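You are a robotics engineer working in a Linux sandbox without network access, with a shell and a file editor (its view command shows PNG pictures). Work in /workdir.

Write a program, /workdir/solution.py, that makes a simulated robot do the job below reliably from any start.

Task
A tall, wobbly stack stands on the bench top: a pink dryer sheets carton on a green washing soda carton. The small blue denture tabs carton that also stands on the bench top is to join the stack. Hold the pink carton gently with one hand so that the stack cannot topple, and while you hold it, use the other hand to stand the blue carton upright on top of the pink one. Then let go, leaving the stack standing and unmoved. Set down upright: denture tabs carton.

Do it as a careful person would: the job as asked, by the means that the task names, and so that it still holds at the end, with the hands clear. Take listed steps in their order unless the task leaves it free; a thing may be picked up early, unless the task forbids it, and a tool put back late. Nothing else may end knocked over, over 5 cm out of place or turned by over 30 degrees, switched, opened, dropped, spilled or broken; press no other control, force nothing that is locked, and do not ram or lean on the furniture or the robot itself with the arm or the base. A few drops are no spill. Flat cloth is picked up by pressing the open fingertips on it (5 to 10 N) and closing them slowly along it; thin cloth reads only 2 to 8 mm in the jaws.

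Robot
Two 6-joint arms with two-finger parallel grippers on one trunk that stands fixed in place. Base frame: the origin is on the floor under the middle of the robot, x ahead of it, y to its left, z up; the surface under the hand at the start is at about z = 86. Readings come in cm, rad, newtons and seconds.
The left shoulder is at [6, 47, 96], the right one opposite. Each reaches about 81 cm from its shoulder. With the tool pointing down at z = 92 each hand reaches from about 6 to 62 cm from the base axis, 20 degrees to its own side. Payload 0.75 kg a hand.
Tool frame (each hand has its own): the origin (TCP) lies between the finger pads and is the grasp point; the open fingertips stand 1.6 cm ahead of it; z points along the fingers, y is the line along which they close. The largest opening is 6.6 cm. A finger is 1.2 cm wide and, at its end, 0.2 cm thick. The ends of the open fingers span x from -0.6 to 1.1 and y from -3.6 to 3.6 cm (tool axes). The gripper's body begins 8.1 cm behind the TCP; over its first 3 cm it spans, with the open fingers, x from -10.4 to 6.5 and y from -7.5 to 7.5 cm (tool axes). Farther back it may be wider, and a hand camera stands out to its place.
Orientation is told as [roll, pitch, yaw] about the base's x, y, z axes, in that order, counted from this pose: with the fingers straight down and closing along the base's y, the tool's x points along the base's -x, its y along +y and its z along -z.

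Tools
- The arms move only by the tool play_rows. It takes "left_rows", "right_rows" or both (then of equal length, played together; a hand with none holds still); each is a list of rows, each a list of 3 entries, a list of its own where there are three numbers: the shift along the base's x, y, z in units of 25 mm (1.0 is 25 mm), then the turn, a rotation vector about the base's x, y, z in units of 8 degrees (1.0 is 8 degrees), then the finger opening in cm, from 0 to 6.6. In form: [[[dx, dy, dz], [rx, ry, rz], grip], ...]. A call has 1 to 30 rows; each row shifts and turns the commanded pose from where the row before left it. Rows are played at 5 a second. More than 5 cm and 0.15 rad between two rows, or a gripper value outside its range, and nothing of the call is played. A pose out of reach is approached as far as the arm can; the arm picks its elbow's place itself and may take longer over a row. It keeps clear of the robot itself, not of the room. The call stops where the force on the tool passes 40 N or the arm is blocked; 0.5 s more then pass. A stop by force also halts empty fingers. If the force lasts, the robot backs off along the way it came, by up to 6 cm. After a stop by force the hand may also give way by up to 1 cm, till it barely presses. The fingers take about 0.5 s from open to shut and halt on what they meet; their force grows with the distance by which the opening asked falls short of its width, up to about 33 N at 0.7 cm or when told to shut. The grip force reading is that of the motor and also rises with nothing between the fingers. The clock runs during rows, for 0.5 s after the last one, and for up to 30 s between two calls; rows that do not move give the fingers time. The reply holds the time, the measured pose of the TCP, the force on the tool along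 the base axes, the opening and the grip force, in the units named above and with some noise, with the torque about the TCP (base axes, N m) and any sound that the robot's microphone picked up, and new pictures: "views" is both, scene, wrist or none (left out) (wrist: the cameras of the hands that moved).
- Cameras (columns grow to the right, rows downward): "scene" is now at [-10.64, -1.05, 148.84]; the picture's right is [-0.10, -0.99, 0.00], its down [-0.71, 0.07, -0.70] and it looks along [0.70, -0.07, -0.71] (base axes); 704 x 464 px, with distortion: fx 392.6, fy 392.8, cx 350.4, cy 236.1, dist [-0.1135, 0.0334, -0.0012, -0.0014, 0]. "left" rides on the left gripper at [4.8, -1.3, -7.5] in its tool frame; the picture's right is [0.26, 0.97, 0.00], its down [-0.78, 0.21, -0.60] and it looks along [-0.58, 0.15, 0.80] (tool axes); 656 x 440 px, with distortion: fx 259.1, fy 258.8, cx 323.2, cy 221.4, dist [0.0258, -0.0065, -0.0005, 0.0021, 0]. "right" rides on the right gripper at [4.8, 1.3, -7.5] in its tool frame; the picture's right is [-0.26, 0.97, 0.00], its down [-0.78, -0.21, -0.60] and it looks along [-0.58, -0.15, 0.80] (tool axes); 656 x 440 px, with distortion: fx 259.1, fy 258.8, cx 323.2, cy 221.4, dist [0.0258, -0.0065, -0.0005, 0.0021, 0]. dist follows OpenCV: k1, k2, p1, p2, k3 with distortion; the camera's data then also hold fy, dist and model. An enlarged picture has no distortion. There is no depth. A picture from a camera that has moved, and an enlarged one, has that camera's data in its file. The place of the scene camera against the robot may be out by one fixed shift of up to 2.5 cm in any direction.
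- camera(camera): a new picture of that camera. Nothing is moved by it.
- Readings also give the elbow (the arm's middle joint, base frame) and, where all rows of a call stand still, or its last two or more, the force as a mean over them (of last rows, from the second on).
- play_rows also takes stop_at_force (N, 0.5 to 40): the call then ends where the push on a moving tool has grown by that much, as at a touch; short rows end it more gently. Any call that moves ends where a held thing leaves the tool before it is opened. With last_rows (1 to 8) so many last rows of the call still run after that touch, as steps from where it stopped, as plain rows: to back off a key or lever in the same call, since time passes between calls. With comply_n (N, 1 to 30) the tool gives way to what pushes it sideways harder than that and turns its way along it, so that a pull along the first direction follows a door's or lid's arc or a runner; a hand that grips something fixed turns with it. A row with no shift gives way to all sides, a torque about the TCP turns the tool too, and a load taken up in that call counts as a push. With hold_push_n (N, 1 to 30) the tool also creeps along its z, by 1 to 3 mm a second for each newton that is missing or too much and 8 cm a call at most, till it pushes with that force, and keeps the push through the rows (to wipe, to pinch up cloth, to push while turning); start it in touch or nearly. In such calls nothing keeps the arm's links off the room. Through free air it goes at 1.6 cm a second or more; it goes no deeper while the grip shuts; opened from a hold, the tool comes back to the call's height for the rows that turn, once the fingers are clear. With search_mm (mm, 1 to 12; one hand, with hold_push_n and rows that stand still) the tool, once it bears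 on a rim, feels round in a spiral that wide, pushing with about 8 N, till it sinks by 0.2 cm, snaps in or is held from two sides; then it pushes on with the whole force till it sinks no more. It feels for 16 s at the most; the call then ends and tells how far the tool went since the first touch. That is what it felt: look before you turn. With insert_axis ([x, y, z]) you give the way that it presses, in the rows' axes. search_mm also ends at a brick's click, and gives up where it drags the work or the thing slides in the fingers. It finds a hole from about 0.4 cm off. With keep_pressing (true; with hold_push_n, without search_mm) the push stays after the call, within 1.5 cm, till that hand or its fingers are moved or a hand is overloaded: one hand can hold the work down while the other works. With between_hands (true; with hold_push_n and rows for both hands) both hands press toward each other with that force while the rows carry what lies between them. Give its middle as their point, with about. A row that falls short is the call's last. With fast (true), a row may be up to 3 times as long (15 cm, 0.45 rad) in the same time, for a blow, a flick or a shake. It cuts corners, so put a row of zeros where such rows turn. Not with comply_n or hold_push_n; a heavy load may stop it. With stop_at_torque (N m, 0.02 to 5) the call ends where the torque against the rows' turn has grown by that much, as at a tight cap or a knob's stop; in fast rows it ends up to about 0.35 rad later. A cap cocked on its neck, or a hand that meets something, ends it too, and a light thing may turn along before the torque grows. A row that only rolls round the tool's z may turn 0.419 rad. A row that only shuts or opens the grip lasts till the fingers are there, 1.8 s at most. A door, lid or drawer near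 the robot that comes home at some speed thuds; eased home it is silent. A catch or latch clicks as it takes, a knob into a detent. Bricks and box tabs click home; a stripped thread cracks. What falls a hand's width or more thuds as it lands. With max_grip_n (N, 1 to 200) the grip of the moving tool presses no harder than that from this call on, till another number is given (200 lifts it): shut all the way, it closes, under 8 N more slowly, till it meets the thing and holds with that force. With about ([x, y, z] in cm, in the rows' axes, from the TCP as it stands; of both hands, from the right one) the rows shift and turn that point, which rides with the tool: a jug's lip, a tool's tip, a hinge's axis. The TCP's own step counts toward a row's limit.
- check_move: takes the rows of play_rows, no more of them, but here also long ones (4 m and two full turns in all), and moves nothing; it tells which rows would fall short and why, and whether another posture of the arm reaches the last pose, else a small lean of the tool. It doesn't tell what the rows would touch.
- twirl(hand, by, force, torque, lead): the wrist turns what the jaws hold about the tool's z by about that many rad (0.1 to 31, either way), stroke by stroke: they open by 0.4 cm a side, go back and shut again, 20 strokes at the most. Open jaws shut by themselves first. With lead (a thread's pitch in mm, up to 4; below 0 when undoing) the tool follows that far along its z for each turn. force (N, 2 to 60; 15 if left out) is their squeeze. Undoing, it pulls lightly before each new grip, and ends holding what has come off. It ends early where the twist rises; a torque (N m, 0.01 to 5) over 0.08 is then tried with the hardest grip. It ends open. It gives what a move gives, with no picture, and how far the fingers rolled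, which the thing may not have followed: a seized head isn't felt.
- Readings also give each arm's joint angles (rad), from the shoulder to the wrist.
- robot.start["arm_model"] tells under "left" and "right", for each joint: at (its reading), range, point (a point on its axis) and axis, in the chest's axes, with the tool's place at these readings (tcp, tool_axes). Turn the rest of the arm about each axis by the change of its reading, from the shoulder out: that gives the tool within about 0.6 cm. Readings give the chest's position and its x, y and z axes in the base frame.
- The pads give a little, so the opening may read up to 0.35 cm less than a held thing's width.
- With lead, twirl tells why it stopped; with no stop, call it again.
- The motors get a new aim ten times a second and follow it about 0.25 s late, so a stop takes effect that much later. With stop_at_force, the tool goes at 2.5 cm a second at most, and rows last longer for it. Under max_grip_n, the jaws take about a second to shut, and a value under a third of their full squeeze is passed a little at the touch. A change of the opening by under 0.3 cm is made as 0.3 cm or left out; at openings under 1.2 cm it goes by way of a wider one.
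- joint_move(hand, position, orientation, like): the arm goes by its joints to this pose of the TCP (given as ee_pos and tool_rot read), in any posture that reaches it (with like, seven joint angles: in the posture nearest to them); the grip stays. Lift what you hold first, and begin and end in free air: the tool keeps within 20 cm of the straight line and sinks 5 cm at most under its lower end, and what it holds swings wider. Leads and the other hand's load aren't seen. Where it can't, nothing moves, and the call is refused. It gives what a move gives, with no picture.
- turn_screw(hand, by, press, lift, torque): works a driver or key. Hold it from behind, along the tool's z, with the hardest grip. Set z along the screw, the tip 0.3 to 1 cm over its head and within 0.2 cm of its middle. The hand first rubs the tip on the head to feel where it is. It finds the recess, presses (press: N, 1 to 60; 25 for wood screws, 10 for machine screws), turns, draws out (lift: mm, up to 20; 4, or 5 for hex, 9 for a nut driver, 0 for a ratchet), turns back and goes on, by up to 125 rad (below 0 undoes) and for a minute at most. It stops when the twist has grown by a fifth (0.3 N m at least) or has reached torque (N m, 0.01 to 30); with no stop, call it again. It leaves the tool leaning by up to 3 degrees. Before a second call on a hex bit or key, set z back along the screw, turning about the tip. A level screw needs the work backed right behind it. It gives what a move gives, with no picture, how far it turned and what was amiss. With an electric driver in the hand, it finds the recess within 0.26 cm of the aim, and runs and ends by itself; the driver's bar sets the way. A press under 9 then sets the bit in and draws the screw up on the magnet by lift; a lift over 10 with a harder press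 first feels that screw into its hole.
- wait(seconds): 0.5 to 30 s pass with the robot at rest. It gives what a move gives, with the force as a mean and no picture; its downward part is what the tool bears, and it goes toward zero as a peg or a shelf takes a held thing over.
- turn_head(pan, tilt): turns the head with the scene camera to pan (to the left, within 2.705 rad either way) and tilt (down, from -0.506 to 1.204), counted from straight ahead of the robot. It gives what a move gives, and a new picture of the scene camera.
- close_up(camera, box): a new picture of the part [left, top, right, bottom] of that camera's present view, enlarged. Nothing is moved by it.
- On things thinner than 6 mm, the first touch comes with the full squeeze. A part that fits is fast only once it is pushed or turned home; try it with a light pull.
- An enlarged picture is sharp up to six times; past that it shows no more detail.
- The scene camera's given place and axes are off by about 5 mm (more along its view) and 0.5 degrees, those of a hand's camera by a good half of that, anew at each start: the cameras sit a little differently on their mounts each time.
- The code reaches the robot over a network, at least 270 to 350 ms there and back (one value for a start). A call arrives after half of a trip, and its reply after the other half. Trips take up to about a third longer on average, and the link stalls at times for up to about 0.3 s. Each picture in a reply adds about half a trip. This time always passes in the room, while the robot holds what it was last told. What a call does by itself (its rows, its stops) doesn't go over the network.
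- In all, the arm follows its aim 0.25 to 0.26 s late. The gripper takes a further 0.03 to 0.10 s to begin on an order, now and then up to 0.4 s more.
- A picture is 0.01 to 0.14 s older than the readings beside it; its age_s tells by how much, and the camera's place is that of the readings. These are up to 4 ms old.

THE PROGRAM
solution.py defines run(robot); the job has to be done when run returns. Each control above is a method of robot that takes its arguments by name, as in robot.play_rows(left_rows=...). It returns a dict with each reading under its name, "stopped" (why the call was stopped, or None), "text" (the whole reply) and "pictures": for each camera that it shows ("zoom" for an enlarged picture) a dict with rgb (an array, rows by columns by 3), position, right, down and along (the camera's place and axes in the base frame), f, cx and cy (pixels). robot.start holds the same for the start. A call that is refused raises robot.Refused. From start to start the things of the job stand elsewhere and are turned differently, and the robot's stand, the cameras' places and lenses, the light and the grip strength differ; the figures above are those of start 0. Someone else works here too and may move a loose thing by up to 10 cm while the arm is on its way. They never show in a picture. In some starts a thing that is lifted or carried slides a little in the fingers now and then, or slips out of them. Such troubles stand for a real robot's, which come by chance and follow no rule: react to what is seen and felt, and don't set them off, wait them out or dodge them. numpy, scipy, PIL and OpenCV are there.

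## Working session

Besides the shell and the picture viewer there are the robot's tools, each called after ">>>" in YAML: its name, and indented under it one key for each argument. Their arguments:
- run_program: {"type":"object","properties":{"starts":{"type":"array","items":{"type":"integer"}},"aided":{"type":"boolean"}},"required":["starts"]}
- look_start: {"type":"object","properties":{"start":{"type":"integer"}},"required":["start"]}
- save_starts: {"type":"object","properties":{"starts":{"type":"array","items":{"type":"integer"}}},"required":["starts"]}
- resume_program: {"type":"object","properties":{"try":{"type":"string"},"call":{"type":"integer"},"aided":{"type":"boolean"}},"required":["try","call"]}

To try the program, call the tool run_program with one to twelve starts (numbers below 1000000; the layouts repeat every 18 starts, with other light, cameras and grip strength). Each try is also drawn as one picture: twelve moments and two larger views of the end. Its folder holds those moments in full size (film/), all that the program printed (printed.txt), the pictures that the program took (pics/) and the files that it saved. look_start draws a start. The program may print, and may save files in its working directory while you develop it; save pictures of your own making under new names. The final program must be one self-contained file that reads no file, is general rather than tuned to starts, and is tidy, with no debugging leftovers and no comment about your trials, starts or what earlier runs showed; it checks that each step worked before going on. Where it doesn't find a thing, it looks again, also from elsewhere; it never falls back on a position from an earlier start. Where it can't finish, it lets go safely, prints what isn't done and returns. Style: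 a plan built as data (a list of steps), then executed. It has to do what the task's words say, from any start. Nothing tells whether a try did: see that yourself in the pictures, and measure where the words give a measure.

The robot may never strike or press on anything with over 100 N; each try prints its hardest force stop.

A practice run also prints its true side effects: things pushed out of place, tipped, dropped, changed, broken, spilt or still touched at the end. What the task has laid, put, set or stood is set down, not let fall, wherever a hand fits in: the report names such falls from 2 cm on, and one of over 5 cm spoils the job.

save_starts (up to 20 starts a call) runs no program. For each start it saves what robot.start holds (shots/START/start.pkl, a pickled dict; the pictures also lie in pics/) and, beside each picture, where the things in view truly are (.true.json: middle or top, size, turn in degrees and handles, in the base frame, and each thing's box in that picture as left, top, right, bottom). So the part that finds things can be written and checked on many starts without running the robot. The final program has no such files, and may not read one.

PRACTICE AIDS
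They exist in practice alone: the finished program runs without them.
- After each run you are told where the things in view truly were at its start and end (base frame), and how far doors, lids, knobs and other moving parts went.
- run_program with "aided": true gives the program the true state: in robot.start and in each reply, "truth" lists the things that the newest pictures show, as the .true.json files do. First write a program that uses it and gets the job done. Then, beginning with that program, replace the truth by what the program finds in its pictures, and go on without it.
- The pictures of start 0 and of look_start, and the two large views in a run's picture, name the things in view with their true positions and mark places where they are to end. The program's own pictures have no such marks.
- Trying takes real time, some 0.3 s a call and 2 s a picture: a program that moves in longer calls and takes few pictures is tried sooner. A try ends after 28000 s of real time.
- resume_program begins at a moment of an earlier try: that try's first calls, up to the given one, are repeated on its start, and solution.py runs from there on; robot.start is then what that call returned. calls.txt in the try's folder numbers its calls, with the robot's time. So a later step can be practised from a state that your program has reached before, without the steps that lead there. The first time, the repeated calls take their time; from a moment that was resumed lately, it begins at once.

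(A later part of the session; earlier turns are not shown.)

```bash
cd /workdir/dev; cat p3_arm.py p4_plan.py
```

```text
# ---------------------------------------------------------------- moving an arm

class Chain:
    """An arm's kinematics: a turning shoulder, an elbow and a three-joint wrist."""

    JOINTS = [0, 1, 3, 4, 5, 6]

    def __init__(self, start, side):
        model = start["arm_model"][side]
        points = np.array(model["point"])
        self.chest = pose(start["chest position"], np.array(start["chest axes"]).T)
        self.shoulder, upper, lower = points[1], points[3] - points[1], points[5] - points[3]
        self.upper, self.lower = np.linalg.norm(upper), np.linalg.norm(lower)
        self.tool = np.linalg.norm(model["tcp"] - points[5])
        self.crook = np.arcsin(np.cross(UP, unit(upper)) @ model["axis"][1]) - model["at"][1]
        self.sense = np.sign(model["axis"][0][2])
        self.low, self.high = np.array(model["range"])[self.JOINTS].T

    def _forearm(self, swing, pitch):
        return Rotation.from_euler("ZY", np.stack([self.sense * swing, pitch], -1))

    def links(self, postures):
        """Elbows, wrists and tool poses for rows of joint angles."""
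        q = np.atleast_2d(postures)
        forearm = self._forearm(q[:, 0], q[:, 1] + q[:, 2])
        elbow = self.shoulder + self._forearm(q[:, 0], q[:, 1] + self.crook).apply(UP * self.upper)
        wrist = elbow + forearm.apply(UP * self.lower)
        tools = np.tile(np.eye(4), (len(q), 1, 1))
        tools[:, :3, :3] = (forearm * Rotation.from_euler("ZYZ", q[:, 3:] * (self.sense, 1, self.sense))).as_matrix()
        tools[:, :3, 3] = wrist + tools[:, :3, 2] * self.tool
        return carry(self.chest, elbow), carry(self.chest, wrist), self.chest @ tools

    def solve(self, tool, bend):
        """The joint angles for a tool pose, with the wrist bent one way (1) or the other (-1); None if too far."""
        tool = inverse(self.chest) @ tool
        reach = tool[:3, 3] - tool[:3, 2] * self.tool - self.shoulder
        span = np.linalg.norm(reach)
        if not 8 < span < self.upper + self.lower - 0.1:
            return None
        lean = np.arccos(reach[2] / span)
        upper = lean - np.arccos((span ** 2 + self.upper ** 2 - self.lower ** 2) / (2 * span * self.upper))
        lower = lean + np.arccos((span ** 2 + self.lower ** 2 - self.upper ** 2) / (2 * span * self.lower))
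        swing = self.sense * np.arctan2(reach[1], reach[0])
        wrist = self._forearm(swing, lower).as_matrix().T @ tool[:3, :3]
        return np.array([swing, upper - self.crook, lower - upper + self.crook,
                         self.sense * np.arctan2(bend * wrist[1, 2], bend * wrist[0, 2]),
                         bend * np.arccos(np.clip(wrist[2, 2], -1, 1)),
                         self.sense * np.arctan2(bend * wrist[2, 1], -bend * wrist[2, 0])])

    def slack(self, postures):
        """The least angle by which these postures stay inside the joints' ranges."""
        return min(np.min(postures - self.low), np.min(self.high - postures))


def between(a, b, count):
    """Evenly spaced values after a, up to and including b."""
    return a + np.multiply.outer(np.arange(1, count + 1) / count, b - a)


class Arm:
    """Drives one arm to poses of the world as the head camera sees it.

    Each joint trails its command by a sag and by a dead band of friction; both are learnt from
    the readings and added to the command. The hand also lies a little off where it is read; the
    cameras tell by how much, and `offset` and `twist` keep that. `load` is the pose of the blue
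    carton in the tool frame while the hand carries it.
    """

    SAG = np.array([0, -13, -7, -4, 0, 0]) / 1000
    BAND = np.array([3, 17, 7.5, 3.5, 5, 3]) / 1000
    JITTER = 0.0025
    STRAIGHT = 0.15

    def __init__(self, robot, side):
        self.robot, self.side, self.chain = robot, side, Chain(robot.start, side)
        self.offset, self.twist = np.zeros(3), np.zeros(3)
        self.lag = np.column_stack([self.SAG, self.BAND])
        self.doubt = np.tile(np.diag([0.005, 0.002]) ** 2, (6, 1, 1))
        self.heading = np.zeros(6)
        self.opening, self.load, self.way_out = OPEN, None, []
        self.note(robot.start)
        self.command, self.home = self.read, self.posture
        self.mount = inverse(self.read) @ View.stated_camera(robot.start["pictures"][side])

    def note(self, reply):
        side = self.side
        self.read = pose(reply[side + "_ee_pos"],
                         Rotation.from_euler("xyz", reply[side + "_tool_rot"]).as_matrix() @ TOOL_DOWN)
        self.posture = np.array(reply[side + "_joint angles"])[Chain.JOINTS]
        finer = self.chain.solve(self.read, self.bend)
        if finer is not None and np.abs(finer - self.posture).max() < 0.01:
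            self.posture = finer
        self.width = reply[side + "_grip_width"]

    @property
    def hand(self):
        return nudged(self.read, self.offset, self.twist)

    @property
    def bend(self):
        return 1 if self.posture[4] > 0 else -1

    def is_at(self, hand):
        """Take note of where the hand has been seen to be."""
        self.offset, self.twist = hand[:3, 3] - self.read[:3, 3], turn_between(self.read, hand)

    def view(self, reply):
        view = View(reply["pictures"][self.side], self.hand @ self.mount)
        hide_fingers(view, self.hand, self.width)
        return view

    def solve(self, hand, bend=None):
        return self.chain.solve(nudged(hand, -self.offset, -self.twist), bend or self.bend)

    def _play(self, commands, **options):
        """Command these tool poses, one row each."""
        rows = []
        for command in commands:
            shift, vector = command[:3, 3] - self.command[:3, 3], turn_between(self.command, command)
            count = int(max(np.linalg.norm(shift) / 4.5, np.linalg.norm(vector) / 0.14)) + 1
            rows += [[(shift / count / 2.5).tolist(), (vector / count / (8 * DEG)).tolist(), self.opening]] * count
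            self.command = command
        while rows:
            extra = options if len(rows) <= 30 else {}
            reply = self._check(self.robot.play_rows(**{self.side + "_rows": rows[:30]}, **extra))
            rows = rows[30:]
        return reply

    def _check(self, reply):
        """Take the readings after a move, and raise if it was cut short."""
        self.note(reply)
        why = reply["stopped"] or next((reply[key] for key in reply if "out of reach" in key), None)
        if why:
            self.command = self.read
            self.doubt[:, 0, 0] += 0.02 ** 2
            raise Trouble(f"the {self.side} arm was stopped: {why}")
        return reply

    def _vault(self, posture):
        """Go to a posture by the joints, as rows may stall at a straight wrist; whether the robot would."""
        aim = posture + self.lag[:, 0]
        command = self.chain.links(aim)[2][0]
        angles = Rotation.from_matrix(command[:3, :3] @ TOOL_DOWN).as_euler("xyz")
        try:
            reply = self.robot.joint_move(hand=self.side, position=command[:3, 3].tolist(),
                                          orientation=angles.tolist(), like=np.insert(aim, 2, 0.0).tolist())
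        except self.robot.Refused:
            say("!!", "vault refused")  # DEV
            return False
        self.command = command
        self._check(reply)
        say("  vault", f"{(self.posture - posture).round(3)} t {reply['time_s']}")  # DEV
        return True

    def follow(self, postures, learn=True, **options):
        """Lead the joints through these postures, then ease the command so that they stay put."""
        headings, pivot = [], self.posture
        for posture in postures:
            moved = np.abs(posture - pivot) > 0.002
            self.heading = np.where(moved, np.sign(posture - pivot), self.heading)
            pivot = np.where(moved, posture, pivot)
            headings.append(self.heading)
        travel = np.abs(postures[-1] - self.posture)
        sag, band = self.lag.T
        aims = list(postures + sag + band * headings)
        aims += [aims[-1]] * 2 + [postures[-1] + sag] * learn
        reply = self._play(self.chain.links(aims)[2], **options)
        if learn:
            self._learn(postures[-1] - self.posture, travel)
            self.heading = np.zeros(6)
        return reply

    def _learn(self, misses, travel):
        """One step of a Kalman filter on each joint's sag and dead band."""
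        for joint in np.flatnonzero((self.heading != 0) & (np.abs(misses) < 0.05)):
            doubt, slope = self.doubt[joint], np.array([1, self.heading[joint]])
            doubt[0, 0] += min(0.0007 + 0.006 * travel.max(), 0.006) ** 2
            gain = doubt @ slope / (slope @ doubt @ slope + self.JITTER ** 2)
            self.lag[joint] += gain * misses[joint]
            doubt -= np.outer(gain, slope @ doubt)

    def trace(self, hands, **options):
        """Move the hand through these poses, one a row."""
        postures = [self.solve(hand) for hand in hands]
        if any(posture is None for posture in postures) or self.chain.slack(np.array(postures)) < 0.01:
            raise Trouble(f"the {self.side} arm cannot reach there")
        return self.follow(np.array(postures), **options)

    def glide(self, goal, pace=1.0, **options):
        """Move the hand on a straight line, by about pace cm a row."""
        start = self.hand
        count = int(max(apart(start, goal), 25 * np.linalg.norm(turn_between(start, goal))) / pace) + 2
        return self.trace([blend(start, goal, share) for share in between(0.0, 1.0, count)], **options)

    def swing(self, route, pace=3.0, **options):
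        """Move from posture to posture along a route, starting and ending gently."""
        dense = np.vstack([self.posture] + [between(a, b, 30) for a, b in zip([self.posture] + route, route)])
        places = self.chain.links(dense)[2][:, :3, 3]
        steps = np.maximum(np.linalg.norm(np.diff(places, axis=0), axis=1), 25 * np.abs(np.diff(dense, axis=0)).max(1))
        lengths = np.concatenate([[0], np.cumsum(steps)])
        shares = between(0.0, 1.0, int(1.25 * lengths[-1] / pace) + 3)
        shares -= 0.5 * np.sin(2 * np.pi * shares) / (2 * np.pi)
        postures = np.column_stack([np.interp(shares * lengths[-1], lengths, angles) for angles in dense.T])
        legs = np.split(postures, np.flatnonzero(np.diff(np.abs(postures[:, 4]) < self.STRAIGHT)) + 1)
        for leg, following in zip(legs, legs[1:]):
            if abs(leg[0, 4]) >= self.STRAIGHT or not self._vault(following[0]):
                self.follow(leg, learn=False)
        reply = self.follow(legs[-1], **options)
        if np.abs(self.posture - route[-1]).max() > 0.2:
            raise Trouble(f"the {self.side} arm did not come into its posture")
        return reply

    def sink(self, hand):
        """Lower the hand past a pose till it lags behind, which means that it bears on something."""
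        for depth in np.arange(0.7, 3.8, 0.6):
            goal = backed(hand, 0, -depth)
            self.glide(goal, 0.35, learn=False)
            say("  lower", f"depth {depth:.1f} miss {(self.hand[:3, 3] - goal[:3, 3]).round(2)}")  # DEV
            if self.hand[2, 3] - goal[2, 3] > 0.55:
                return
        raise Trouble(f"the {self.side} hand comes down on nothing")

    def rest(self):
        """Command the posture that the arm has, so that it neither pushes nor creeps."""
        self.heading = np.zeros(6)
        return self._play(self.chain.links([self.posture + self.lag[:, 0]] * 2)[2])

    def grip(self, opening, force):
        self.opening = float(opening)
        return self._play([self.command] * 8, max_grip_n=force)

    def holds(self, carton):
        return self.opening < OPEN and -0.7 < self.width - 2 * carton.half[1] < 0.9

    def mark(self, hand):
        """Add a pose to the way by which the hand is to come back out."""
        self.way_out.append(nudged(hand, -self.offset, -self.twist))

    def back_out(self):
        while self.way_out:
            self.glide(nudged(self.way_out.pop(), self.offset, self.twist))


# ---------------------------------------------------------------- choosing grasps and routes

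PADS, TIPS = np.array([0, 0, 1.0]), np.array([0.875, 0, 1.72])
LIFT = 4.0
FINGER_BALLS = [(x, side * y, z, radius) for side in (-1, 1)
                for x, y, z, radius in ((0.3, 3.5, 1.2, 0.6), (0.1, 4.2, -1.5, 1.5), (-0.2, 5.3, -4.8, 2.3))]
BODY_BALLS = [(0, -4.5, -9.6, 3.2), (0, 4.5, -9.6, 3.2), (4.3, -1.3, -9, 2.3), (4.3, 1.3, -9, 2.3),
              (-5.5, 0, -10, 2.4), (-9.5, 0, -10, 2.4), (0, 0, -10, 3.6), (0, 0, -15, 4), (0, 0, -20, 4.5)]
HAND_BALLS = np.array(FINGER_BALLS + BODY_BALLS)
LOAD_BALLS = np.array([(x, 0, z, 2.6) for x in (-1.8, 1.8) for z in (-3.1, 0, 3.1)])

Grip = namedtuple("Grip", "arm box grasp bend")
Stroke = namedtuple("Stroke", "arm hands way bend")


def grasp_at(contact, dip, part=PADS):
    """The tool in a carton's frame: along its x, dipping, camera underneath, with a part of the jaws at contact."""
    return pose(contact, turn((0, dip * DEG - np.pi / 2, 0)) @ TOOL_DOWN) @ pose(-part)


def askew(dip, skew):
    """A shallow grasp on the blue carton with the hand swung aside; the closing jaws turn the carton into line."""
    grasp = grasp_at((0, 0, 0), dip)
    outside = np.min(BLUE.half / np.maximum(np.abs(grasp[:3, 2]), 1e-6))
    return grasp @ pose((0, 0, 2.2 - outside)) @ about(PADS, (skew * DEG, 0, 0))


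# The deepest grasps come first: they leave the carton the most room to slide before it is lost.
SIDE_GRASPS = [grasp_at((0, 0, 1.25), 14), grasp_at((0, 0, 2.2), 10), grasp_at((-1.5, 0, 1.25), 14)]
OTHER_GRASPS = [grasp_at(contact, dip) for contact in ((0, 0, 1.25), (0, 0, 2.8), (-1.5, 0, 2.8))
                for dip in (60, 72, 45, 30, 14)] + [grasp_at((0, 0, 0), dip) for dip in range(-75, 271, 15)]
ASKEW_GRASPS = [askew(dip, skew) for dip in range(-75, 271, 15) for skew in (-14, 14)]
HOLDING_GRASP = grasp_at((3.0 - PINK.half[0], 0, 1.0), 10)


def backed(hand, back, up=0.0):
    return nudged(hand, UP * up - back * hand[:3, 2])


def lookout(hand, up=0.5):
    """From where the hand's camera first looks at a carton that it is to take."""
    return nudged(backed(hand, 10, up), vector=hand[:3, 1] * 10 * DEG * (hand[2, 2] > -0.6))


def perch(hand):
    """Over the lookout, and higher than the carton."""
    return lookout(hand, 5.0 if hand[2, 2] > -0.6 else 1.5)


def both_ways(box):
    return box, box @ standing((0, 0, 0), np.pi)


def lies_flat(box):
    return abs(box[2, 1]) > 0.5


def cupping(box, way, side, dip):
    """The hand on a carton that lies flat: one fingertip on its top, the other on the side that it pushes along way."""
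    width, height, _ = BLUE.half
    frame = pose(box[:3, 3], np.column_stack([side * np.cross(way, UP), side * way, UP]))
    touch = np.array([0, -side * width, height - 1.25])
    return frame @ about(touch, (side * 11 * DEG, 0, 0)) @ grasp_at(touch + (0, side * OPEN / 2, 0), dip, TIPS)


class Planner:
    """Weighs postures and routes against the bench, the stack and the things that stand about."""

    DETOURS = ((0, 0), (0, 12), (0, 28), (10, 0), (10, 14), (12, 28))
    FREE_SPOTS = ((-2, -24, 75), (-6, -20, 85), (-2, -24, 25), (-13, -12, 85), (-13, 2, -85), (-13, 2, 90))
    OPEN_SPACE, FRONT = (-7, -27, 0), 14

    def __init__(self, arms, pink):
        self.arms, self.pink, self.foreseen = arms, pink, {}
        self.leeway, self.failed = 0.0, []
        x, y, _ = pink[:3, 3]
        self.solids = [(pose((x, y, BENCH_Z - 50)), np.array([200, 200, 50])),
                       (nudged(pink, -UP * GREEN.half[2]), PINK.half + UP * GREEN.half[2])]
        self.clutter = [(pose((x + 39.5, y, BENCH_Z)), np.array([30, 200, 15])),
                        (pose((x + 18, y + 69, BENCH_Z)), np.array([30, 50, 11]))]

    def other(self, arm):
        return next(each for each in self.arms if each is not arm)

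    @staticmethod
    def balls(arm, postures, held=None):
        """Centres, for each posture, and radii of balls that cover hand, forearm and load."""
        elbows, wrists, tools = arm.chain.links(postures)
        local = HAND_BALLS
        if held is not None:
            local = np.vstack([local, np.column_stack([carry(held, LOAD_BALLS[:, :3]), LOAD_BALLS[:, 3]])])
        hand = local[:, :3] @ (turn(arm.twist) @ tools[:, :3, :3]).transpose(0, 2, 1) + tools[:, None, :3, 3]
        forearm = between(wrists, elbows, 5).transpose(1, 0, 2)
        return np.concatenate([hand, forearm], 1) + arm.offset, np.concatenate([local[:, 3], [4.0] * 5])

    def clearance(self, arm, postures, held=None, blue=None):
        """For each posture, the narrowest gap between the arm and its surroundings."""
        centres, radii = self.balls(arm, postures, held)

        def gaps(box, half):
            beyond = np.abs(carry(inverse(box), centres)) - half
            return np.linalg.norm(np.maximum(beyond, 0), axis=2) + np.minimum(beyond.max(2), 0) - radii

        body = slice(len(FINGER_BALLS), len(HAND_BALLS))
        least = [gaps(*solid).min(1) for solid in self.solids + [(blue, BLUE.half)] * (blue is not None)]
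        least += [gaps(*zone)[:, body].min(1) + 1 for zone in self.clutter]
        other = self.other(arm)
        other_centres, other_radii = self.balls(other, self.foreseen.get(other, other.posture))
        spans = np.linalg.norm(centres[:, :, None] - other_centres[0], axis=3) - radii[:, None] - other_radii
        return np.min(least + [spans.min((1, 2)) - 2], 0)

    @staticmethod
    def postures(arm, hands, bend):
        """The postures for a run of hand poses, if the arm has room to correct itself at each."""
        postures = [arm.solve(hand, bend) for hand in hands]
        if any(posture is None for posture in postures):
            return None
        postures = np.array(postures)
        span = np.linalg.norm(arm.chain.links(postures)[1] - carry(arm.chain.chest, arm.chain.shoulder), axis=1)
        easy = (arm.chain.slack(postures) > 0.15 and np.abs(postures[:, 4]).min() > 0.35
                and span.max() < arm.chain.upper + arm.chain.lower - 1.5
                and np.abs(np.diff(postures, axis=0)).max(initial=0) < 1.0)
        return postures if easy else None

    def route(self, arm, start, goal, held=None, blue=None, gap=2.5):
        """The best of some detours from one posture to another, as a list of postures; None if all are tight."""
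        first, last = (nudged(tool, arm.offset, arm.twist) for tool in arm.chain.links([start, goal])[2])
        floor = min(gap, self.clearance(arm, [start, goal], held, blue).min() - 0.4)
        best, least = None, np.inf
        for leave, arrive in itertools.product(self.DETOURS, repeat=2):
            corners = backed(first, *leave), backed(last, *arrive)
            shares = (1,) if held is None else (0.25, 0.5, 0.75, 1)
            stops = [arm.solve(hand, np.sign(start[4])) for hand in (backed(first, leave[0]), corners[0])]
            stops += [arm.solve(blend(*corners, share), np.sign(goal[4])) for share in shares]
            stops = [stop for stop in stops if stop is not None and arm.chain.slack(stop) > 0.1] + [goal]
            line = np.vstack([between(a, b, 12) for a, b in zip([start] + stops, stops)])
            gaps = self.clearance(arm, line, held, blue)
            steps = np.abs(np.diff(line, axis=0, prepend=[start])) @ (4, 4, 3, 1, 2, 1)
            risk = 30 * np.exp(-gaps / 2)
            if held is not None:
                loads = arm.chain.links(line)[2] @ held
                risk += 20 * (1 - loads[:, 2, 2]) + 2 * np.maximum(loads[:, 2, 3] - loads[[0, -1], 2, 3].max(), 0)
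            if gaps.min() > floor and steps @ (1 + risk) < least:
                best, least = stops, steps @ (1 + risk)
        return best

    def room(self, grip):
        """By how much the way in to a carton is wider than needed; negative if it won't do."""
        hand = grip.box @ grip.grasp
        hands = [perch(hand), lookout(hand), backed(hand, 6), backed(hand, 3), hand, backed(hand, 0, LIFT)]
        postures = self.postures(grip.arm, hands, grip.bend)
        failures = sum(apart(hand, other) < 1.5 and hand[:3, 2] @ other[:3, 2] > 0.99 for other in self.failed)
        if postures is None or failures > 1:
            return -np.inf
        return np.min(self.clearance(grip.arm, postures) - (4.0, 4.0, 2.0, 1.5, 1.3, 1.3)) + self.leeway

    def spot_on_stack(self, arm, held, bend):
        """The blue carton's pose on the pink one, turned no more than the arm's reach demands."""
        place = self.pink[:3, 3] + UP * (PINK.half[2] + BLUE.half[2])
        outward = place - carry(arm.chain.chest, arm.chain.shoulder)
        square = yaw_of(facing(self.pink, outward))
        way = np.sign(wrap(np.arctan2(outward[1], outward[0]) - square))
        for angle in np.arange(0, 41, 4) * DEG:
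            spot = standing(place, square + way * angle)
            hand = spot @ inverse(held)
            if self.postures(arm, [backed(hand, 10, LIFT), backed(hand, 0, 3.5), hand], bend) is not None:
                return spot
        return None

    def hold(self, arm):
        """The grip on the pink carton's narrow side that is nearer to this arm."""
        box = facing(self.pink, self.pink[:3, 3] - carry(arm.chain.chest, arm.chain.shoulder))
        return Grip(arm, box, HOLDING_GRASP, 1)

    def grips(self, arm, blue, grasps):
        """The grips on the blue carton that there is room for; the tight ones come last."""
        grips = [Grip(arm, box, grasp, bend) for grasp in grasps for box in both_ways(blue) for bend in (1, -1)]
        scored = [(min(self.room(grip), 0.8), rank, grip) for rank, grip in enumerate(grips)]
        return [grip for room, rank, grip in sorted(scored, key=lambda row: 0.01 * row[1] - row[0]) if room > 0]

    def can_carry(self, grip, spot, back):
        """Whether the arm gets to this grip, and with the carton from there to a hover by the spot."""
        arm, hand = grip.arm, grip.box @ grip.grasp
        look, lifted, there = (arm.solve(each, grip.bend) for each in
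                               (perch(hand), backed(hand, 0, LIFT), backed(spot @ grip.grasp, back, LIFT)))
        return (there is not None and self.route(arm, arm.posture, look, blue=grip.box) is not None
                and self.route(arm, lifted, there, inverse(grip.grasp)) is not None)

    def side_grip(self, arm, blue):
        """A grip from the carton's side, the only kind with which the arm reaches the top of the stack."""
        hold = self.hold(self.other(arm))
        ahead = copy.copy(self)
        ahead.foreseen = {hold.arm: hold.arm.solve(hold.box @ hold.grasp, hold.bend)}
        if ahead.foreseen[hold.arm] is None:
            return None
        for grip in ahead.grips(arm, blue, SIDE_GRASPS):
            spot = self.spot_on_stack(arm, inverse(grip.grasp), grip.bend)
            if spot is not None and ahead.can_carry(grip, spot, 10):
                return grip
        return None

    def free_spots(self, stance):
        x, y, _ = self.pink[:3, 3]
        return [standing((x + ahead, y + left, 0), yaw * DEG) @ stance for ahead, left, yaw in self.FREE_SPOTS]

    def shift(self, arm, blue):
        """Some other grip, and a spot on the bench to which it takes the carton for a grip from the side."""
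        grips = self.grips(arm, blue, OTHER_GRASPS + ASKEW_GRASPS * (self.leeway > 0))
        for stance in BLUE.stances(BENCH_Z, TUMBLES[:1 if blue[2, 2] > 0.5 else 3]):
            spots = [each for spot in self.free_spots(stance) for each in both_ways(spot)
                     if (apart(spot, blue) > 2 or abs(spot[:3, 1] @ blue[:3, 1]) < 0.95)
                     and any(self.grips(taker, spot, SIDE_GRASPS[:1]) for taker in self.arms)]
            for grip, spot in itertools.product(grips, spots):
                if self.room(grip._replace(box=spot)) > self.leeway and self.can_carry(grip, spot, 0):
                    return grip, spot
        return None

    def next_move(self, arm, blue):
        """A grip on the blue carton, and the spot on the bench that it must go to first, if any."""
        grip = self.side_grip(arm, blue)
        return (grip, None) if grip else self.shift(arm, blue)

    def stroke(self, arm, blue, way, path):
        """The roomiest way for the fingertips to lead a carton that lies flat through a path of poses."""
        options = []
        for side, dip, bend in itertools.product((1, -1), (75, 90, 60, 45), (1, -1)):
            hands = [box @ inverse(blue) @ cupping(blue, way, side, dip) for box in path]
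            postures = self.postures(arm, [backed(hands[0], 0, 10)] + hands + [backed(hands[-1], 5, 5)], bend)
            if postures is not None:
                room = min(self.clearance(arm, postures).min() - 1.3 + self.leeway, 0.8)
                options.append((room - 0.001 * len(options), postures[0], Stroke(arm, hands, way, bend)))
        for room, start, stroke in sorted(options, key=lambda option: -option[0]):
            if room > 0 and self.route(arm, arm.posture, start, blue=blue) is not None:
                return stroke
        return None

    def roll(self, arm, blue):
        """A stroke that rolls a flat carton onto a narrow face, away from the bench's edge and where it can be taken."""
        for way in (blue[:3, 0], -blue[:3, 0]):
            edge = blue[:3, 3] + way * BLUE.half[0] - UP * BLUE.half[1]
            path = [about(edge, np.cross(UP, way) * angle * DEG) @ blue for angle in range(0, 91, 3)]
            if path[-1][0, 3] > self.pink[0, 3] - self.FRONT:
                stroke = self.stroke(arm, blue, way, path[:24])
                if stroke is not None and self.next_move(arm, path[-1]) is not None:
                    return stroke
        return None

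    def roll_or_drag(self, arm, blue):
        """A stroke that rolls a flat carton, or else one that drags it to where it can be rolled."""
        stroke = self.roll(arm, blue)
        for angle, side in itertools.product((0, 45, -45, 90, -90), (1, -1)):
            spot = nudged(blue, (self.pink[:3, 3] + self.OPEN_SPACE - blue[:3, 3]) * (1, 1, 0), UP * angle * DEG)
            if stroke is None and (angle or apart(spot, blue) > 4) and self.roll(arm, spot) is not None:
                path = [blend(blue, spot, share) for share in np.linspace(0, 1, 28)]
                stroke = self.stroke(arm, blue, side * blue[:3, 0], path)
        return stroke
```

```bash
cd /workdir/dev; cat p5_job.py; cat build.py footer.py summ.py
```

```text
# ---------------------------------------------------------------- the job

STEADYING_FORCE, CARRYING_FORCE, ROLLING_FORCE = 6.0, 10.0, 4.0
PINK_STANCES = PINK.stances(BENCH_Z + 2 * GREEN.half[2])
STACK_TOP = PINK_STANCES[0][2, 3] + PINK.half[2]
BLUE_STANCES = BLUE.stances(BENCH_Z, TUMBLES) + BLUE.stances(STACK_TOP)


class Job:
    """What is known of the cartons and the hands, and the steps that work on them."""

    def __init__(self, robot):
        self.robot, self.head = robot, Head(robot)
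        self.arms = [Arm(robot, "right"), Arm(robot, "left")]
        self.pink = self.blue = self.planner = self.grip = self.holder = self.berth = self.spot = None

    # ------------------------------------------------------------ looking

    def search(self, carton, stances):
        """Look all over the bench with the head, and failing that from the sides with the free hands."""
        for gaze in Head.GAZES:
            self.head.gaze(*gaze)
            box = self.head.scan(carton, stances)
            if box is not None:
                return box
        for arm in self.arms:
            if arm is not self.holder:
                for rough in self.survey(arm, carton, stances)[:2]:
                    seen = self.head.inspect(carton, rough.pose, 3.0)
                    if credible(seen, 0.45):
                        return seen.pose
                    if carton is BLUE and credible(rough, 0.6):
                        return rough.pose
        raise Trouble(f"the {carton.name} is nowhere to be seen")

    def survey(self, arm, carton, stances):
        """Turn a parked hand's camera on the middle of the bench; gives what it finds there."""
        inward = turn(UP * -np.sign(arm.hand[1, 3]) * 80 * DEG) @ turn((0, -20 * DEG, 0)) @ TOOL_DOWN
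        reply = arm.glide(pose(arm.hand[:3, 3] + (10, 0, 0), inward), 2.0, views="wrist")
        if carton is BLUE:
            self.sight(arm, reply, PINK, self.pink, 3.0)
        view = arm.view(reply)
        arm.swing([arm.home])
        arm.is_at(arm.read)
        return Finder(view, carton).candidates(stances)

    def check_unmoved(self, carton, box):
        """Raise if the head sees that a carton has been moved. One that is merely hidden passes."""
        seen = self.head.inspect(carton, box, 0.7)
        now = seen.pose if credible(seen, 0.45) else None
        if now is None:
            self.head.gaze(*self.head.toward(box[:3, 3]))
            now = self.head.scan(carton, BLUE_STANCES if carton is BLUE else PINK_STANCES)
        if now is not None and (apart(self.head.at_height(now, box[2, 3]), box) > 1.5
                                or abs(now[:3, 1] @ box[:3, 1]) < np.cos(6 * DEG)):
            raise Trouble(f"the {carton.name} has been moved")

    @staticmethod
    def sight(arm, reply, carton, box, doubt):
        """Work out where a hand truly is from how its camera sees a carton of known pose; whether it could."""
        seen = Finder(arm.view(reply), carton).locate(box, doubt)
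        if seen is not None:
            arm.is_at(box @ inverse(seen) @ arm.hand)
        return seen is not None

    @staticmethod
    def see_grip(arm, reply):
        """Measure with the hand's camera how the blue carton hangs in the fingers; gives how far it has slid."""
        if not arm.holds(BLUE):
            raise Trouble(f"the blue carton has slipped out of the {arm.side} hand")
        before = arm.hand @ arm.load
        seen = Finder(arm.view(reply), BLUE).locate(before, 1.0)
        if seen is None:
            return 0.0
        arm.load = inverse(arm.hand) @ seen
        return apart(before, seen) + 5 * np.linalg.norm(turn_between(before, seen))

    def see_over_stack(self, guess, doubt, standing_there=False):
        """The blue carton's pose, measured against the pink one in the same picture."""
        view = self.head.close_up((BLUE, guess), (PINK, self.pink))
        blue = Finder(view, BLUE).locate(guess, doubt, 0.3)
        pink = Finder(view, PINK).locate(self.pink, 0.4)
        if pink is None or apart(self.head.at_height(pink, self.pink[2, 3]), self.pink) > 2.5:
            raise Trouble("the pink carton is not where it stood")
        if blue is None:
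            raise Trouble("the blue carton cannot be made out over the stack")
        if standing_there:
            if abs(blue[2, 3] - pink[2, 3] - PINK.half[2] - BLUE.half[2]) > 1.2:
                raise Trouble("the blue carton is not on the pink one")
            blue = self.head.at_height(blue, STACK_TOP + BLUE.half[2])
        return nudged(blue, self.pink[:3, 3] - self.head.at_height(pink, self.pink[2, 3])[:3, 3])

    # ------------------------------------------------------------ handling

    def travel(self, arm, hand, bend, **options):
        """Go round the obstacles to a hand pose."""
        goal, loose = arm.solve(hand, bend), all(each.load is None for each in self.arms)
        for gap in (2.5, 0.8) if goal is not None else ():
            route = self.planner.route(arm, arm.posture, goal, arm.load, self.blue if loose else None, gap)
            if route is not None:
                return arm.swing(route, 3.0 if arm.load is None else 2.0, **options)
        raise Trouble(f"the {arm.side} arm finds no clear way")

    def steer(self, arm, goal, carton, box, doubt, aside):
        """Bring the hand to a pose by a carton, correcting by its camera till it is less than aside cm off line."""
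        for _ in range(5):
            if not self.sight(arm, arm.glide(goal, views="wrist"), carton, box, doubt):
                raise Trouble(f"the {arm.side} hand does not see the {carton.name} before it")
            doubt = max(0.4 * doubt, 0.3)
            miss = carry(inverse(goal), arm.hand[:3, 3] + 1.6 * arm.hand[:3, 2]) - (0, 0, 1.6)
            say("  miss", f"{miss.round(2)} {(turn_between(goal, arm.hand) / DEG).round(1)} off {arm.offset.round(2)} tw {(arm.twist / DEG).round(1)}")  # DEV
            if (abs(miss[1]) < aside and np.linalg.norm(miss) < 0.6 + aside
                    and np.linalg.norm(turn_between(goal, arm.hand)) < 3 * DEG):
                return
        raise Trouble(f"the {arm.side} hand cannot line up with the {carton.name}")

    def take(self, grip, carton, force):
        """Steer the open hand round a carton, and close it."""
        arm, box, hand = grip.arm, grip.box, grip.box @ grip.grasp
        aside = 0.3 * (OPEN / 2 - carton.half[1])
        outside = np.abs(grip.grasp[::2, 2]) @ carton.half[::2] + grip.grasp[:3, 3] @ grip.grasp[:3, 2] + 1.7
        self.check_unmoved(carton, box)
        self.travel(arm, perch(hand), grip.bend)
        self.check_unmoved(carton, box)
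        self.planner.failed.append(hand)
        arm.mark(arm.hand)
        self.steer(arm, lookout(hand), carton, box, 2.0, 0.9)
        if np.linalg.norm(arm.offset) > 3:
            self.check_unmoved(carton, box)
        for back, doubt in ((outside + 1, 0.8), (outside / 2, 0.3), (0, 0.3)):
            arm.mark(arm.hand)
            self.steer(arm, backed(hand, back), carton, box, doubt, aside)
        arm.grip(0, force)
        say("  gripped", f"width {arm.width}")  # DEV
        if not arm.holds(carton):
            raise Trouble(f"the {arm.side} hand has not got the {carton.name}")
        self.planner.failed.pop()

    def lift(self, grip, berth):
        """Take the blue carton and lift it; gives how far it slid. A hand that withdraws leaves it at berth."""
        arm = grip.arm
        self.take(grip, BLUE, CARRYING_FORCE)
        held = inverse(arm.hand) @ grip.box
        squared = about(PADS, np.cross(held[:3, 1], (0, np.sign(held[1, 1]), 0)))
        arm.load, arm.way_out = squared @ held, []
        self.berth = berth, grip.bend, arm.offset, arm.twist
        return self.see_grip(arm, arm.glide(backed(arm.hand, 0, LIFT), views="wrist"))

    @staticmethod
    def lower(arm, spot):
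        arm.sink(spot @ inverse(arm.load))
        arm.rest()

    def put_down(self, arm, spot, bend):
        """Carry the blue carton to a spot, set it down and let go."""
        self.see_grip(arm, self.travel(arm, backed(spot @ inverse(arm.load), 0, LIFT), bend, views="wrist"))
        guess = arm.hand @ arm.load
        seen = Finder(self.head.close_up((BLUE, guess)), BLUE).locate(guess, 1.2)
        if seen is not None:
            arm.is_at(seen @ inverse(arm.load))
        arm.glide(backed(spot @ inverse(arm.load), 0, 1.2))
        self.lower(arm, spot)
        self.let_go(arm)

    def lead(self, arm, hands, way, bend):
        """Press the fingertips on the blue carton where it lies, lead it through a stroke and withdraw."""
        say("grip", f"stroke {arm.side} way {way.round(2)} z {hands[0][:3, 2].round(2)} -> {hands[-1][:3, 2].round(2)} by {(hands[-1][:3, 3] - hands[0][:3, 3]).round(1)} bend {bend}")  # DEV
        self.travel(arm, backed(hands[0], 0, 10), bend)
        arm.mark(arm.hand)
        for height, doubt, slack in ((7.0, 2.0, 0.9), (2.5, 0.8, 0.4), (0.5, 0.3, 0.4)):
            self.steer(arm, nudged(hands[0], UP * height - 0.7 * way), BLUE, self.blue, doubt, slack)
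        arm.glide(nudged(hands[0], 0.4 * way + 0.5 * UP), 0.3)
        arm.sink(nudged(hands[0], 0.4 * way))
        depth = hands[0][2, 3] - arm.hand[2, 3] + 0.9
        pressing = [nudged(hand, 0.4 * way - depth * UP) for hand in hands]
        arm.glide(pressing[0], 0.3, learn=False)
        arm.grip(0, ROLLING_FORCE)
        arm.trace(pressing, learn=False)
        say("  led", f"width {arm.width} {(arm.hand[:3, 3] - pressing[-1][:3, 3]).round(2)}")  # DEV
        arm.mark(backed(hands[-1], 5, 5))
        self.withdraw(arm)

    def let_go(self, arm):
        """Open a hand and draw it out."""
        if arm.opening < OPEN:
            arm.rest()
            arm.grip(OPEN, CARRYING_FORCE)
            if arm.width < OPEN - 0.4:
                arm.grip(OPEN, 3 * CARRYING_FORCE)
        if arm.load is not None:
            self.blue, arm.load, arm.way_out = arm.hand @ arm.load, None, []
            arm.mark(backed(arm.hand, 10, 3))
            arm.mark(backed(arm.hand, 5, 1))
        if arm is self.holder:
            self.holder = None
        arm.back_out()

    def withdraw(self, arm):
        """Put down what a hand carries, let go, and park the arm."""
        if arm.load is not None and arm.holds(BLUE):
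            arm.back_out()
            spot, bend, arm.offset, arm.twist = self.berth
            self.put_down(arm, spot, bend)
        self.let_go(arm)
        if np.abs(arm.posture - arm.home).max() > 0.2 and self.planner is not None:
            self.travel(arm, nudged(arm.chain.links(arm.home)[2][0], arm.offset, arm.twist), 1)
        arm.is_at(arm.read)

    def regroup(self):
        for arm in self.arms:
            if arm is not self.holder:
                self.withdraw(arm)

    def give_up(self):
        for arm in sorted(self.arms, key=lambda arm: arm is self.holder):
            for _ in range(3):
                try:
                    self.withdraw(arm)
                    break
                except (Trouble, self.robot.Refused) as trouble:
                    print(f"Could not withdraw the {arm.side} hand: {trouble}.")

    # ------------------------------------------------------------ steps

    def align_cameras(self):
        for arm in self.arms:
            mount = calibrate_mount(self.robot.start["pictures"][arm.side], arm.mount)
            if mount is None:
                mount = calibrate_mount(self.robot.camera(camera=arm.side)["pictures"][arm.side], arm.mount)
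            say("mount", f"{arm.side} {mount is not None}")  # DEV
            if mount is not None:
                arm.mount = mount

    def find_stack(self):
        box, stance = self.search(PINK, PINK_STANCES), PINK_STANCES[0]
        if abs(box[2, 3] - stance[2, 3]) > 6 or tilt_of(box) > 8 * DEG:
            raise Trouble("the pink carton does not stand on the green one")
        self.head.raise_by(stance[2, 3] - box[2, 3])
        self.pink = standing((*box[:2, 3], 0), yaw_of(box)) @ stance
        self.planner = Planner(self.arms, self.pink)

    def find_blue(self):
        box = self.search(BLUE, BLUE_STANCES)
        stance = min(BLUE_STANCES, key=lambda stance: np.abs(stance[2] - box[2]) @ (10, 10, 10, 1))
        if np.abs(stance[2] - box[2]) @ (10, 10, 10, 1) > 4:
            raise Trouble("the blue carton does not rest on the bench")
        place = self.head.at_height(box, stance[2, 3])[:2, 3]
        self.blue = standing((*place, 0), yaw_of(box @ inverse(stance))) @ stance

    def _with_room(self, plan):
        """The first answer of plan(arm, blue): a free arm comes before the holding one, a near before a far one."""
        def order(option):
            arm, leeway = option
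            return arm is self.holder, leeway, apart(arm.chain.links(arm.home)[2][0], self.blue)

        for arm, self.planner.leeway in sorted(itertools.product(self.arms, (0.0, 0.7)), key=order):
            if arm is self.holder:
                self.withdraw(arm)
            answer = plan(arm, self.blue)
            if answer is not None:
                return answer
        raise Trouble("no hand has room to take the blue carton")

    def raise_blue(self):
        """A carton that has fallen on its broad face is too wide for the jaws: roll it onto a narrow one."""
        for _ in range(4):
            if not lies_flat(self.blue):
                return
            self.lead(*self._with_room(self.planner.roll_or_drag))
            self.find_blue()
        if lies_flat(self.blue):
            raise Trouble("the blue carton still lies flat")

    def choose_grip(self):
        """Find a grip from the side; where there is none, first move the carton to where there is."""
        for _ in range(4):
            self.grip, spot = self._with_room(self.planner.next_move)
            say("grip", f"{self.grip.arm.side} az {yaw_of(self.grip.box) / DEG:.0f} dip {np.arctan2(-self.grip.grasp[2, 2], self.grip.grasp[0, 2]) / DEG:.0f} at {self.grip.grasp[:3, 3].round(1)} bend {self.grip.bend} leeway {self.planner.leeway} to {spot is not None and (spot[:3, 3].round(), round(yaw_of(spot) / DEG))}")  # DEV
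            if spot is None:
                return
            self.lift(self.grip, spot)
            self.withdraw(self.grip.arm)
            self.find_blue()
        raise Trouble("the blue carton does not come to stand where a hand can take it")

    def hold_pink(self):
        arm = self.planner.other(self.grip.arm)
        if self.holder is not arm:
            self.take(self.planner.hold(arm), PINK, STEADYING_FORCE)
            self.holder = arm

    def pick_up_blue(self):
        if self.lift(self.grip, self.grip.box) > 1.2:
            raise Trouble("the blue carton has slid in the fingers")

    def _choose_spot(self, arm):
        self.spot = self.planner.spot_on_stack(arm, arm.load, self.grip.bend)
        if self.spot is None:
            raise Trouble(f"the {arm.side} arm does not reach the top of the stack")

    def _see_load(self, arm, doubt, standing_there=False):
        """Correct the hand's pose by where the blue carton shows; gives how far that is from its spot."""
        if not arm.holds(BLUE):
            raise Trouble(f"the blue carton has slipped out of the {arm.side} hand")
        blue = self.see_over_stack(arm.hand @ arm.load, doubt, standing_there)
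        arm.is_at(blue @ inverse(arm.load))
        say("  load", f"{(blue[:3, 3] - self.spot[:3, 3]).round(2)} tilt {tilt_of(blue) / DEG:.1f}")  # DEV
        return blue[:3, 3] - self.spot[:3, 3], tilt_of(blue)

    def bring_blue(self):
        arm = self.grip.arm
        self._choose_spot(arm)
        hover = backed(self.spot @ inverse(arm.load), 10, LIFT)
        self.see_grip(arm, self.travel(arm, hover, self.grip.bend, views="wrist"))
        self._see_load(arm, 2.0)
        self._choose_spot(arm)
        hover = backed(self.spot @ inverse(arm.load), 10, LIFT)
        if arm.hand[2, 3] < hover[2, 3] - 1.5:
            arm.glide(hover)
        arm.mark(hover)

    def line_up_blue(self):
        arm = self.grip.arm
        for height in (3.5, 1.2, 1.2, 1.2, 1.2):
            arm.glide(backed(self.spot @ inverse(arm.load), 0, height))
            miss, tilt = self._see_load(arm, 0.7)
            if height > 2:
                arm.mark(arm.hand)
            elif np.linalg.norm(miss[:2]) < 0.5 and tilt < 2 * DEG:
                return
        if np.linalg.norm(miss[:2]) > 1.0 or tilt > 5 * DEG:
            raise Trouble("the blue carton cannot be lined up over the pink one")

    def set_down_blue(self):
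        arm = self.grip.arm
        for allowed in (0.6, 0.8, 1.2):
            self.holder.note(self.robot.wait(seconds=0.5))
            if not self.holder.holds(PINK):
                self.withdraw(self.holder)
                raise Trouble("the hold on the pink carton is lost")
            self.lower(arm, self.spot)
            miss, tilt = self._see_load(arm, 0.5, standing_there=True)
            if np.linalg.norm(miss[:2]) < allowed and tilt < 5 * allowed * DEG:
                return
            arm.glide(backed(arm.hand, 0, 1.2), 0.5)
            arm.glide(backed(self.spot @ inverse(arm.load), 0, 1.2), 0.5)
        raise Trouble("the blue carton does not come to stand in the middle of the pink one")

    def release_blue(self):
        self.let_go(self.grip.arm)

    def check_stack(self):
        blue = self.see_over_stack(self.blue, 0.5, standing_there=True)
        say("  stack", f"{(blue[:3, 3] - self.pink[:3, 3]).round(2)} tilt {tilt_of(blue) / DEG:.1f}")  # DEV
        if np.linalg.norm(blue[:2, 3] - self.pink[:2, 3]) > 1.6 or tilt_of(blue) > 6 * DEG:
            raise Trouble("the blue carton does not stand squarely on the pink one")

    def release_pink(self):
        if self.holder is not None:
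            self.let_go(self.holder)


Step = namedtuple("Step", "words action again_from")

FIND_STACK, FIND_BLUE = "find the stack", "find the blue carton"
PLAN = [
    Step("align the hand cameras", Job.align_cameras, None),
    Step(FIND_STACK, Job.find_stack, None),
    Step(FIND_BLUE, Job.find_blue, None),
    Step("raise the blue carton if it lies flat", Job.raise_blue, FIND_BLUE),
    Step("get a clear way to grip the blue carton", Job.choose_grip, FIND_BLUE),
    Step("hold the pink carton", Job.hold_pink, FIND_STACK),
    Step("pick up the blue carton", Job.pick_up_blue, FIND_BLUE),
    Step("bring the blue carton to the stack", Job.bring_blue, FIND_BLUE),
    Step("line the blue carton up over the pink one", Job.line_up_blue, FIND_BLUE),
    Step("stand the blue carton on the pink one", Job.set_down_blue, FIND_BLUE),
    Step("let go of the blue carton", Job.release_blue, None),
    Step("check that the blue carton stands", Job.check_stack, FIND_BLUE),
    Step("let go of the pink carton", Job.release_pink, None),
    Step("draw both hands clear", Job.regroup, None),
    Step("check that the stack stands unmoved", Job.check_stack, FIND_STACK),
]
SETBACKS = 7


def run(robot):
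    job, names, index = Job(robot), [step.words for step in PLAN], 0
    for _ in range(SETBACKS + 1):
        try:
            job.regroup()
            for index in range(index, len(PLAN)):
                say("==", names[index])  # DEV
                PLAN[index].action(job)
            print("Done: the blue carton stands on the stack, and both hands are clear.")
            return
        except (Trouble, robot.Refused) as trouble:
            print(f"Could not {names[index]}: {trouble}.")
            say("!!", str(trouble))  # DEV
            index = names.index(PLAN[index].again_from or names[index])
    job.give_up()
    print("Not done: " + ", ".join(names[index:]) + ".")
import sys,glob,re
src=''.join(open(f).read() for f in sorted(glob.glob('/workdir/dev/p[1-5]_*.py')))
if sys.argv[1:]==['final']:
    src=''.join(l for l in src.splitlines(True) if not l.rstrip().endswith('# DEV'))
else:
    src+=open('/workdir/dev/footer.py').read()
if sys.argv[1:2]==['x']: src+='\n'+open(sys.argv[2]).read()
compile(src,'solution.py','exec'); open('/workdir/solution.py','w').write(src); print(len(src.splitlines()),'lines')


# ---- development only
import pickle, traceback
np.set_printoptions(precision=2, suppress=True, linewidth=200)
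CALLS, NOTES, LINES, PICS = [], [], [], [None]

def say(tag, what, guess=None, seen=None, **more):
    text = f"{tag} {what}"
    if seen is not None:
        text += f" d {(seen.pose[:3, 3] - guess[:3, 3]).round(2)} {(turn_between(guess, seen.pose) / DEG).round(1)} s {seen.support:.2f} m {seen.match:.2f}"
        v = more.pop("view")
        more.update(camera=v.camera.copy(), free=np.packbits(v.free > 0.5), pic=PICS[0])
        text += " " + PICS[0][1]
        NOTES.append(dict(tag=tag, what=what, call=len(CALLS) - 1, guess=guess, pose=seen.pose, support=seen.support, match=seen.match, **more))
    LINES.append(f"[{len(CALLS)}] " + text)

class Logged:
    def __init__(self, robot):
        self._robot, self.start, self.Refused = robot, robot.start, robot.Refused
        self._last = {}
    def __getattr__(self, name):
        def call(**kw):
            reply = getattr(self._robot, name)(**kw)
            CALLS.append((name, kw, reply))
            for cam in reply.get("pictures") or {}:
                PICS[0] = (len(CALLS) - 1, cam)
            if reply.get("stopped"):
                LINES.append(f"[{len(CALLS)}] STOP {reply['stopped']}")
            for line in reply.get("text", "").split("\n"):
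                if "sound" in line.lower():
                    LINES.append(f"[{len(CALLS)}] {line}")
            for t in reply.get("truth") or []:
                if t["name"] in ("dryer sheets box", "washing soda box", "denture tabs box"):
                    now = (t["centre"], t["yaw"], t["tilt"])
                    if self._last.get(t["name"]) != now:
                        LINES.append(f"[{len(CALLS)}]     truth {t['name'][:5]} {now}")
                    self._last[t["name"]] = now
            return reply
        return call

_run = run
def run(robot):
    try:
        _run(Logged(robot))
    except Exception:
        LINES.append(traceback.format_exc()); print(traceback.format_exc()[-600:])
    times = [r["time_s"] for _, _, r in CALLS if "time_s" in r]
    print("calls", len(CALLS), "time", times[-1] if times else 0)
    open("log.txt", "w").write("\n".join(LINES) + "\n")
    pickle.dump(dict(start=robot.start, calls=CALLS, notes=NOTES), open("log.pkl", "wb"))
import sys,glob,re
from dbg import *
for d in sorted(glob.glob(f'/workdir/runs/{sys.argv[1]}_start*'),key=lambda d:int(d.split('start')[1])):
    T=open(d+'/log.txt').read().split('\n'); L=load(d.split('/')[-1])
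    sup={}
    for n in L['notes']: k=n['pic'][1][0]+n['what'][0]; sup[k]=min(sup.get(k,(9,9)),(round(n['support'],2),round(n['match'],2)))
    end=[l for l in T if '  stack ' in l]; tb=[l for l in T if 'truth dent' in l]; tp=[l for l in T if 'truth dryer' in l]
    print(d.split('/')[-1],len(L['calls']),' '.join(f'{k}:{a:.2f}/{b:.2f}' for k,(a,b) in sup.items() if a<0.6), 'miss',sum('  miss ' in l for l in T),'load',sum('  load ' in l for l in T),end and end[-1].split('stack')[1],tb and tb[-1].split('dentu')[1],tp and tp[-1].split('dryer')[1])
    for l in T:
        if re.search(r'!!|STOP|sound|\] grip |Trace|mount.*False',l): print('   ',l[:150])
    # did an approach disturb the carton?
    pos=None; ph=None
    for l in T:
        if '  miss' in l: ph='near'
        if 'gripped' in l or '== ' in l: ph=None
        m=re.search(r'truth dentu \((\[.*?\]), (\S+), (\d+)',l)
        if m:
            now=np.array(eval(m[1]))
            if ph and pos is not None and np.linalg.norm(now-pos)>0.45: print('    nudged',l[:80],(now-pos).round(1))
            pos=now
```

```bash
cd /workdir/dev; sed -i 's/- PINK.half\[2\] - BLUE.half\[2\]) > 1.2:/- PINK.half[2] - BLUE.half[2]) > 1.8:/' p5_job.py; grep -n "> 1.8" p5_job.py; python3 build.py
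```

```text
90:            if abs(blue[2, 3] - pink[2, 3] - PINK.half[2] - BLUE.half[2]) > 1.8:
1459 lines
```

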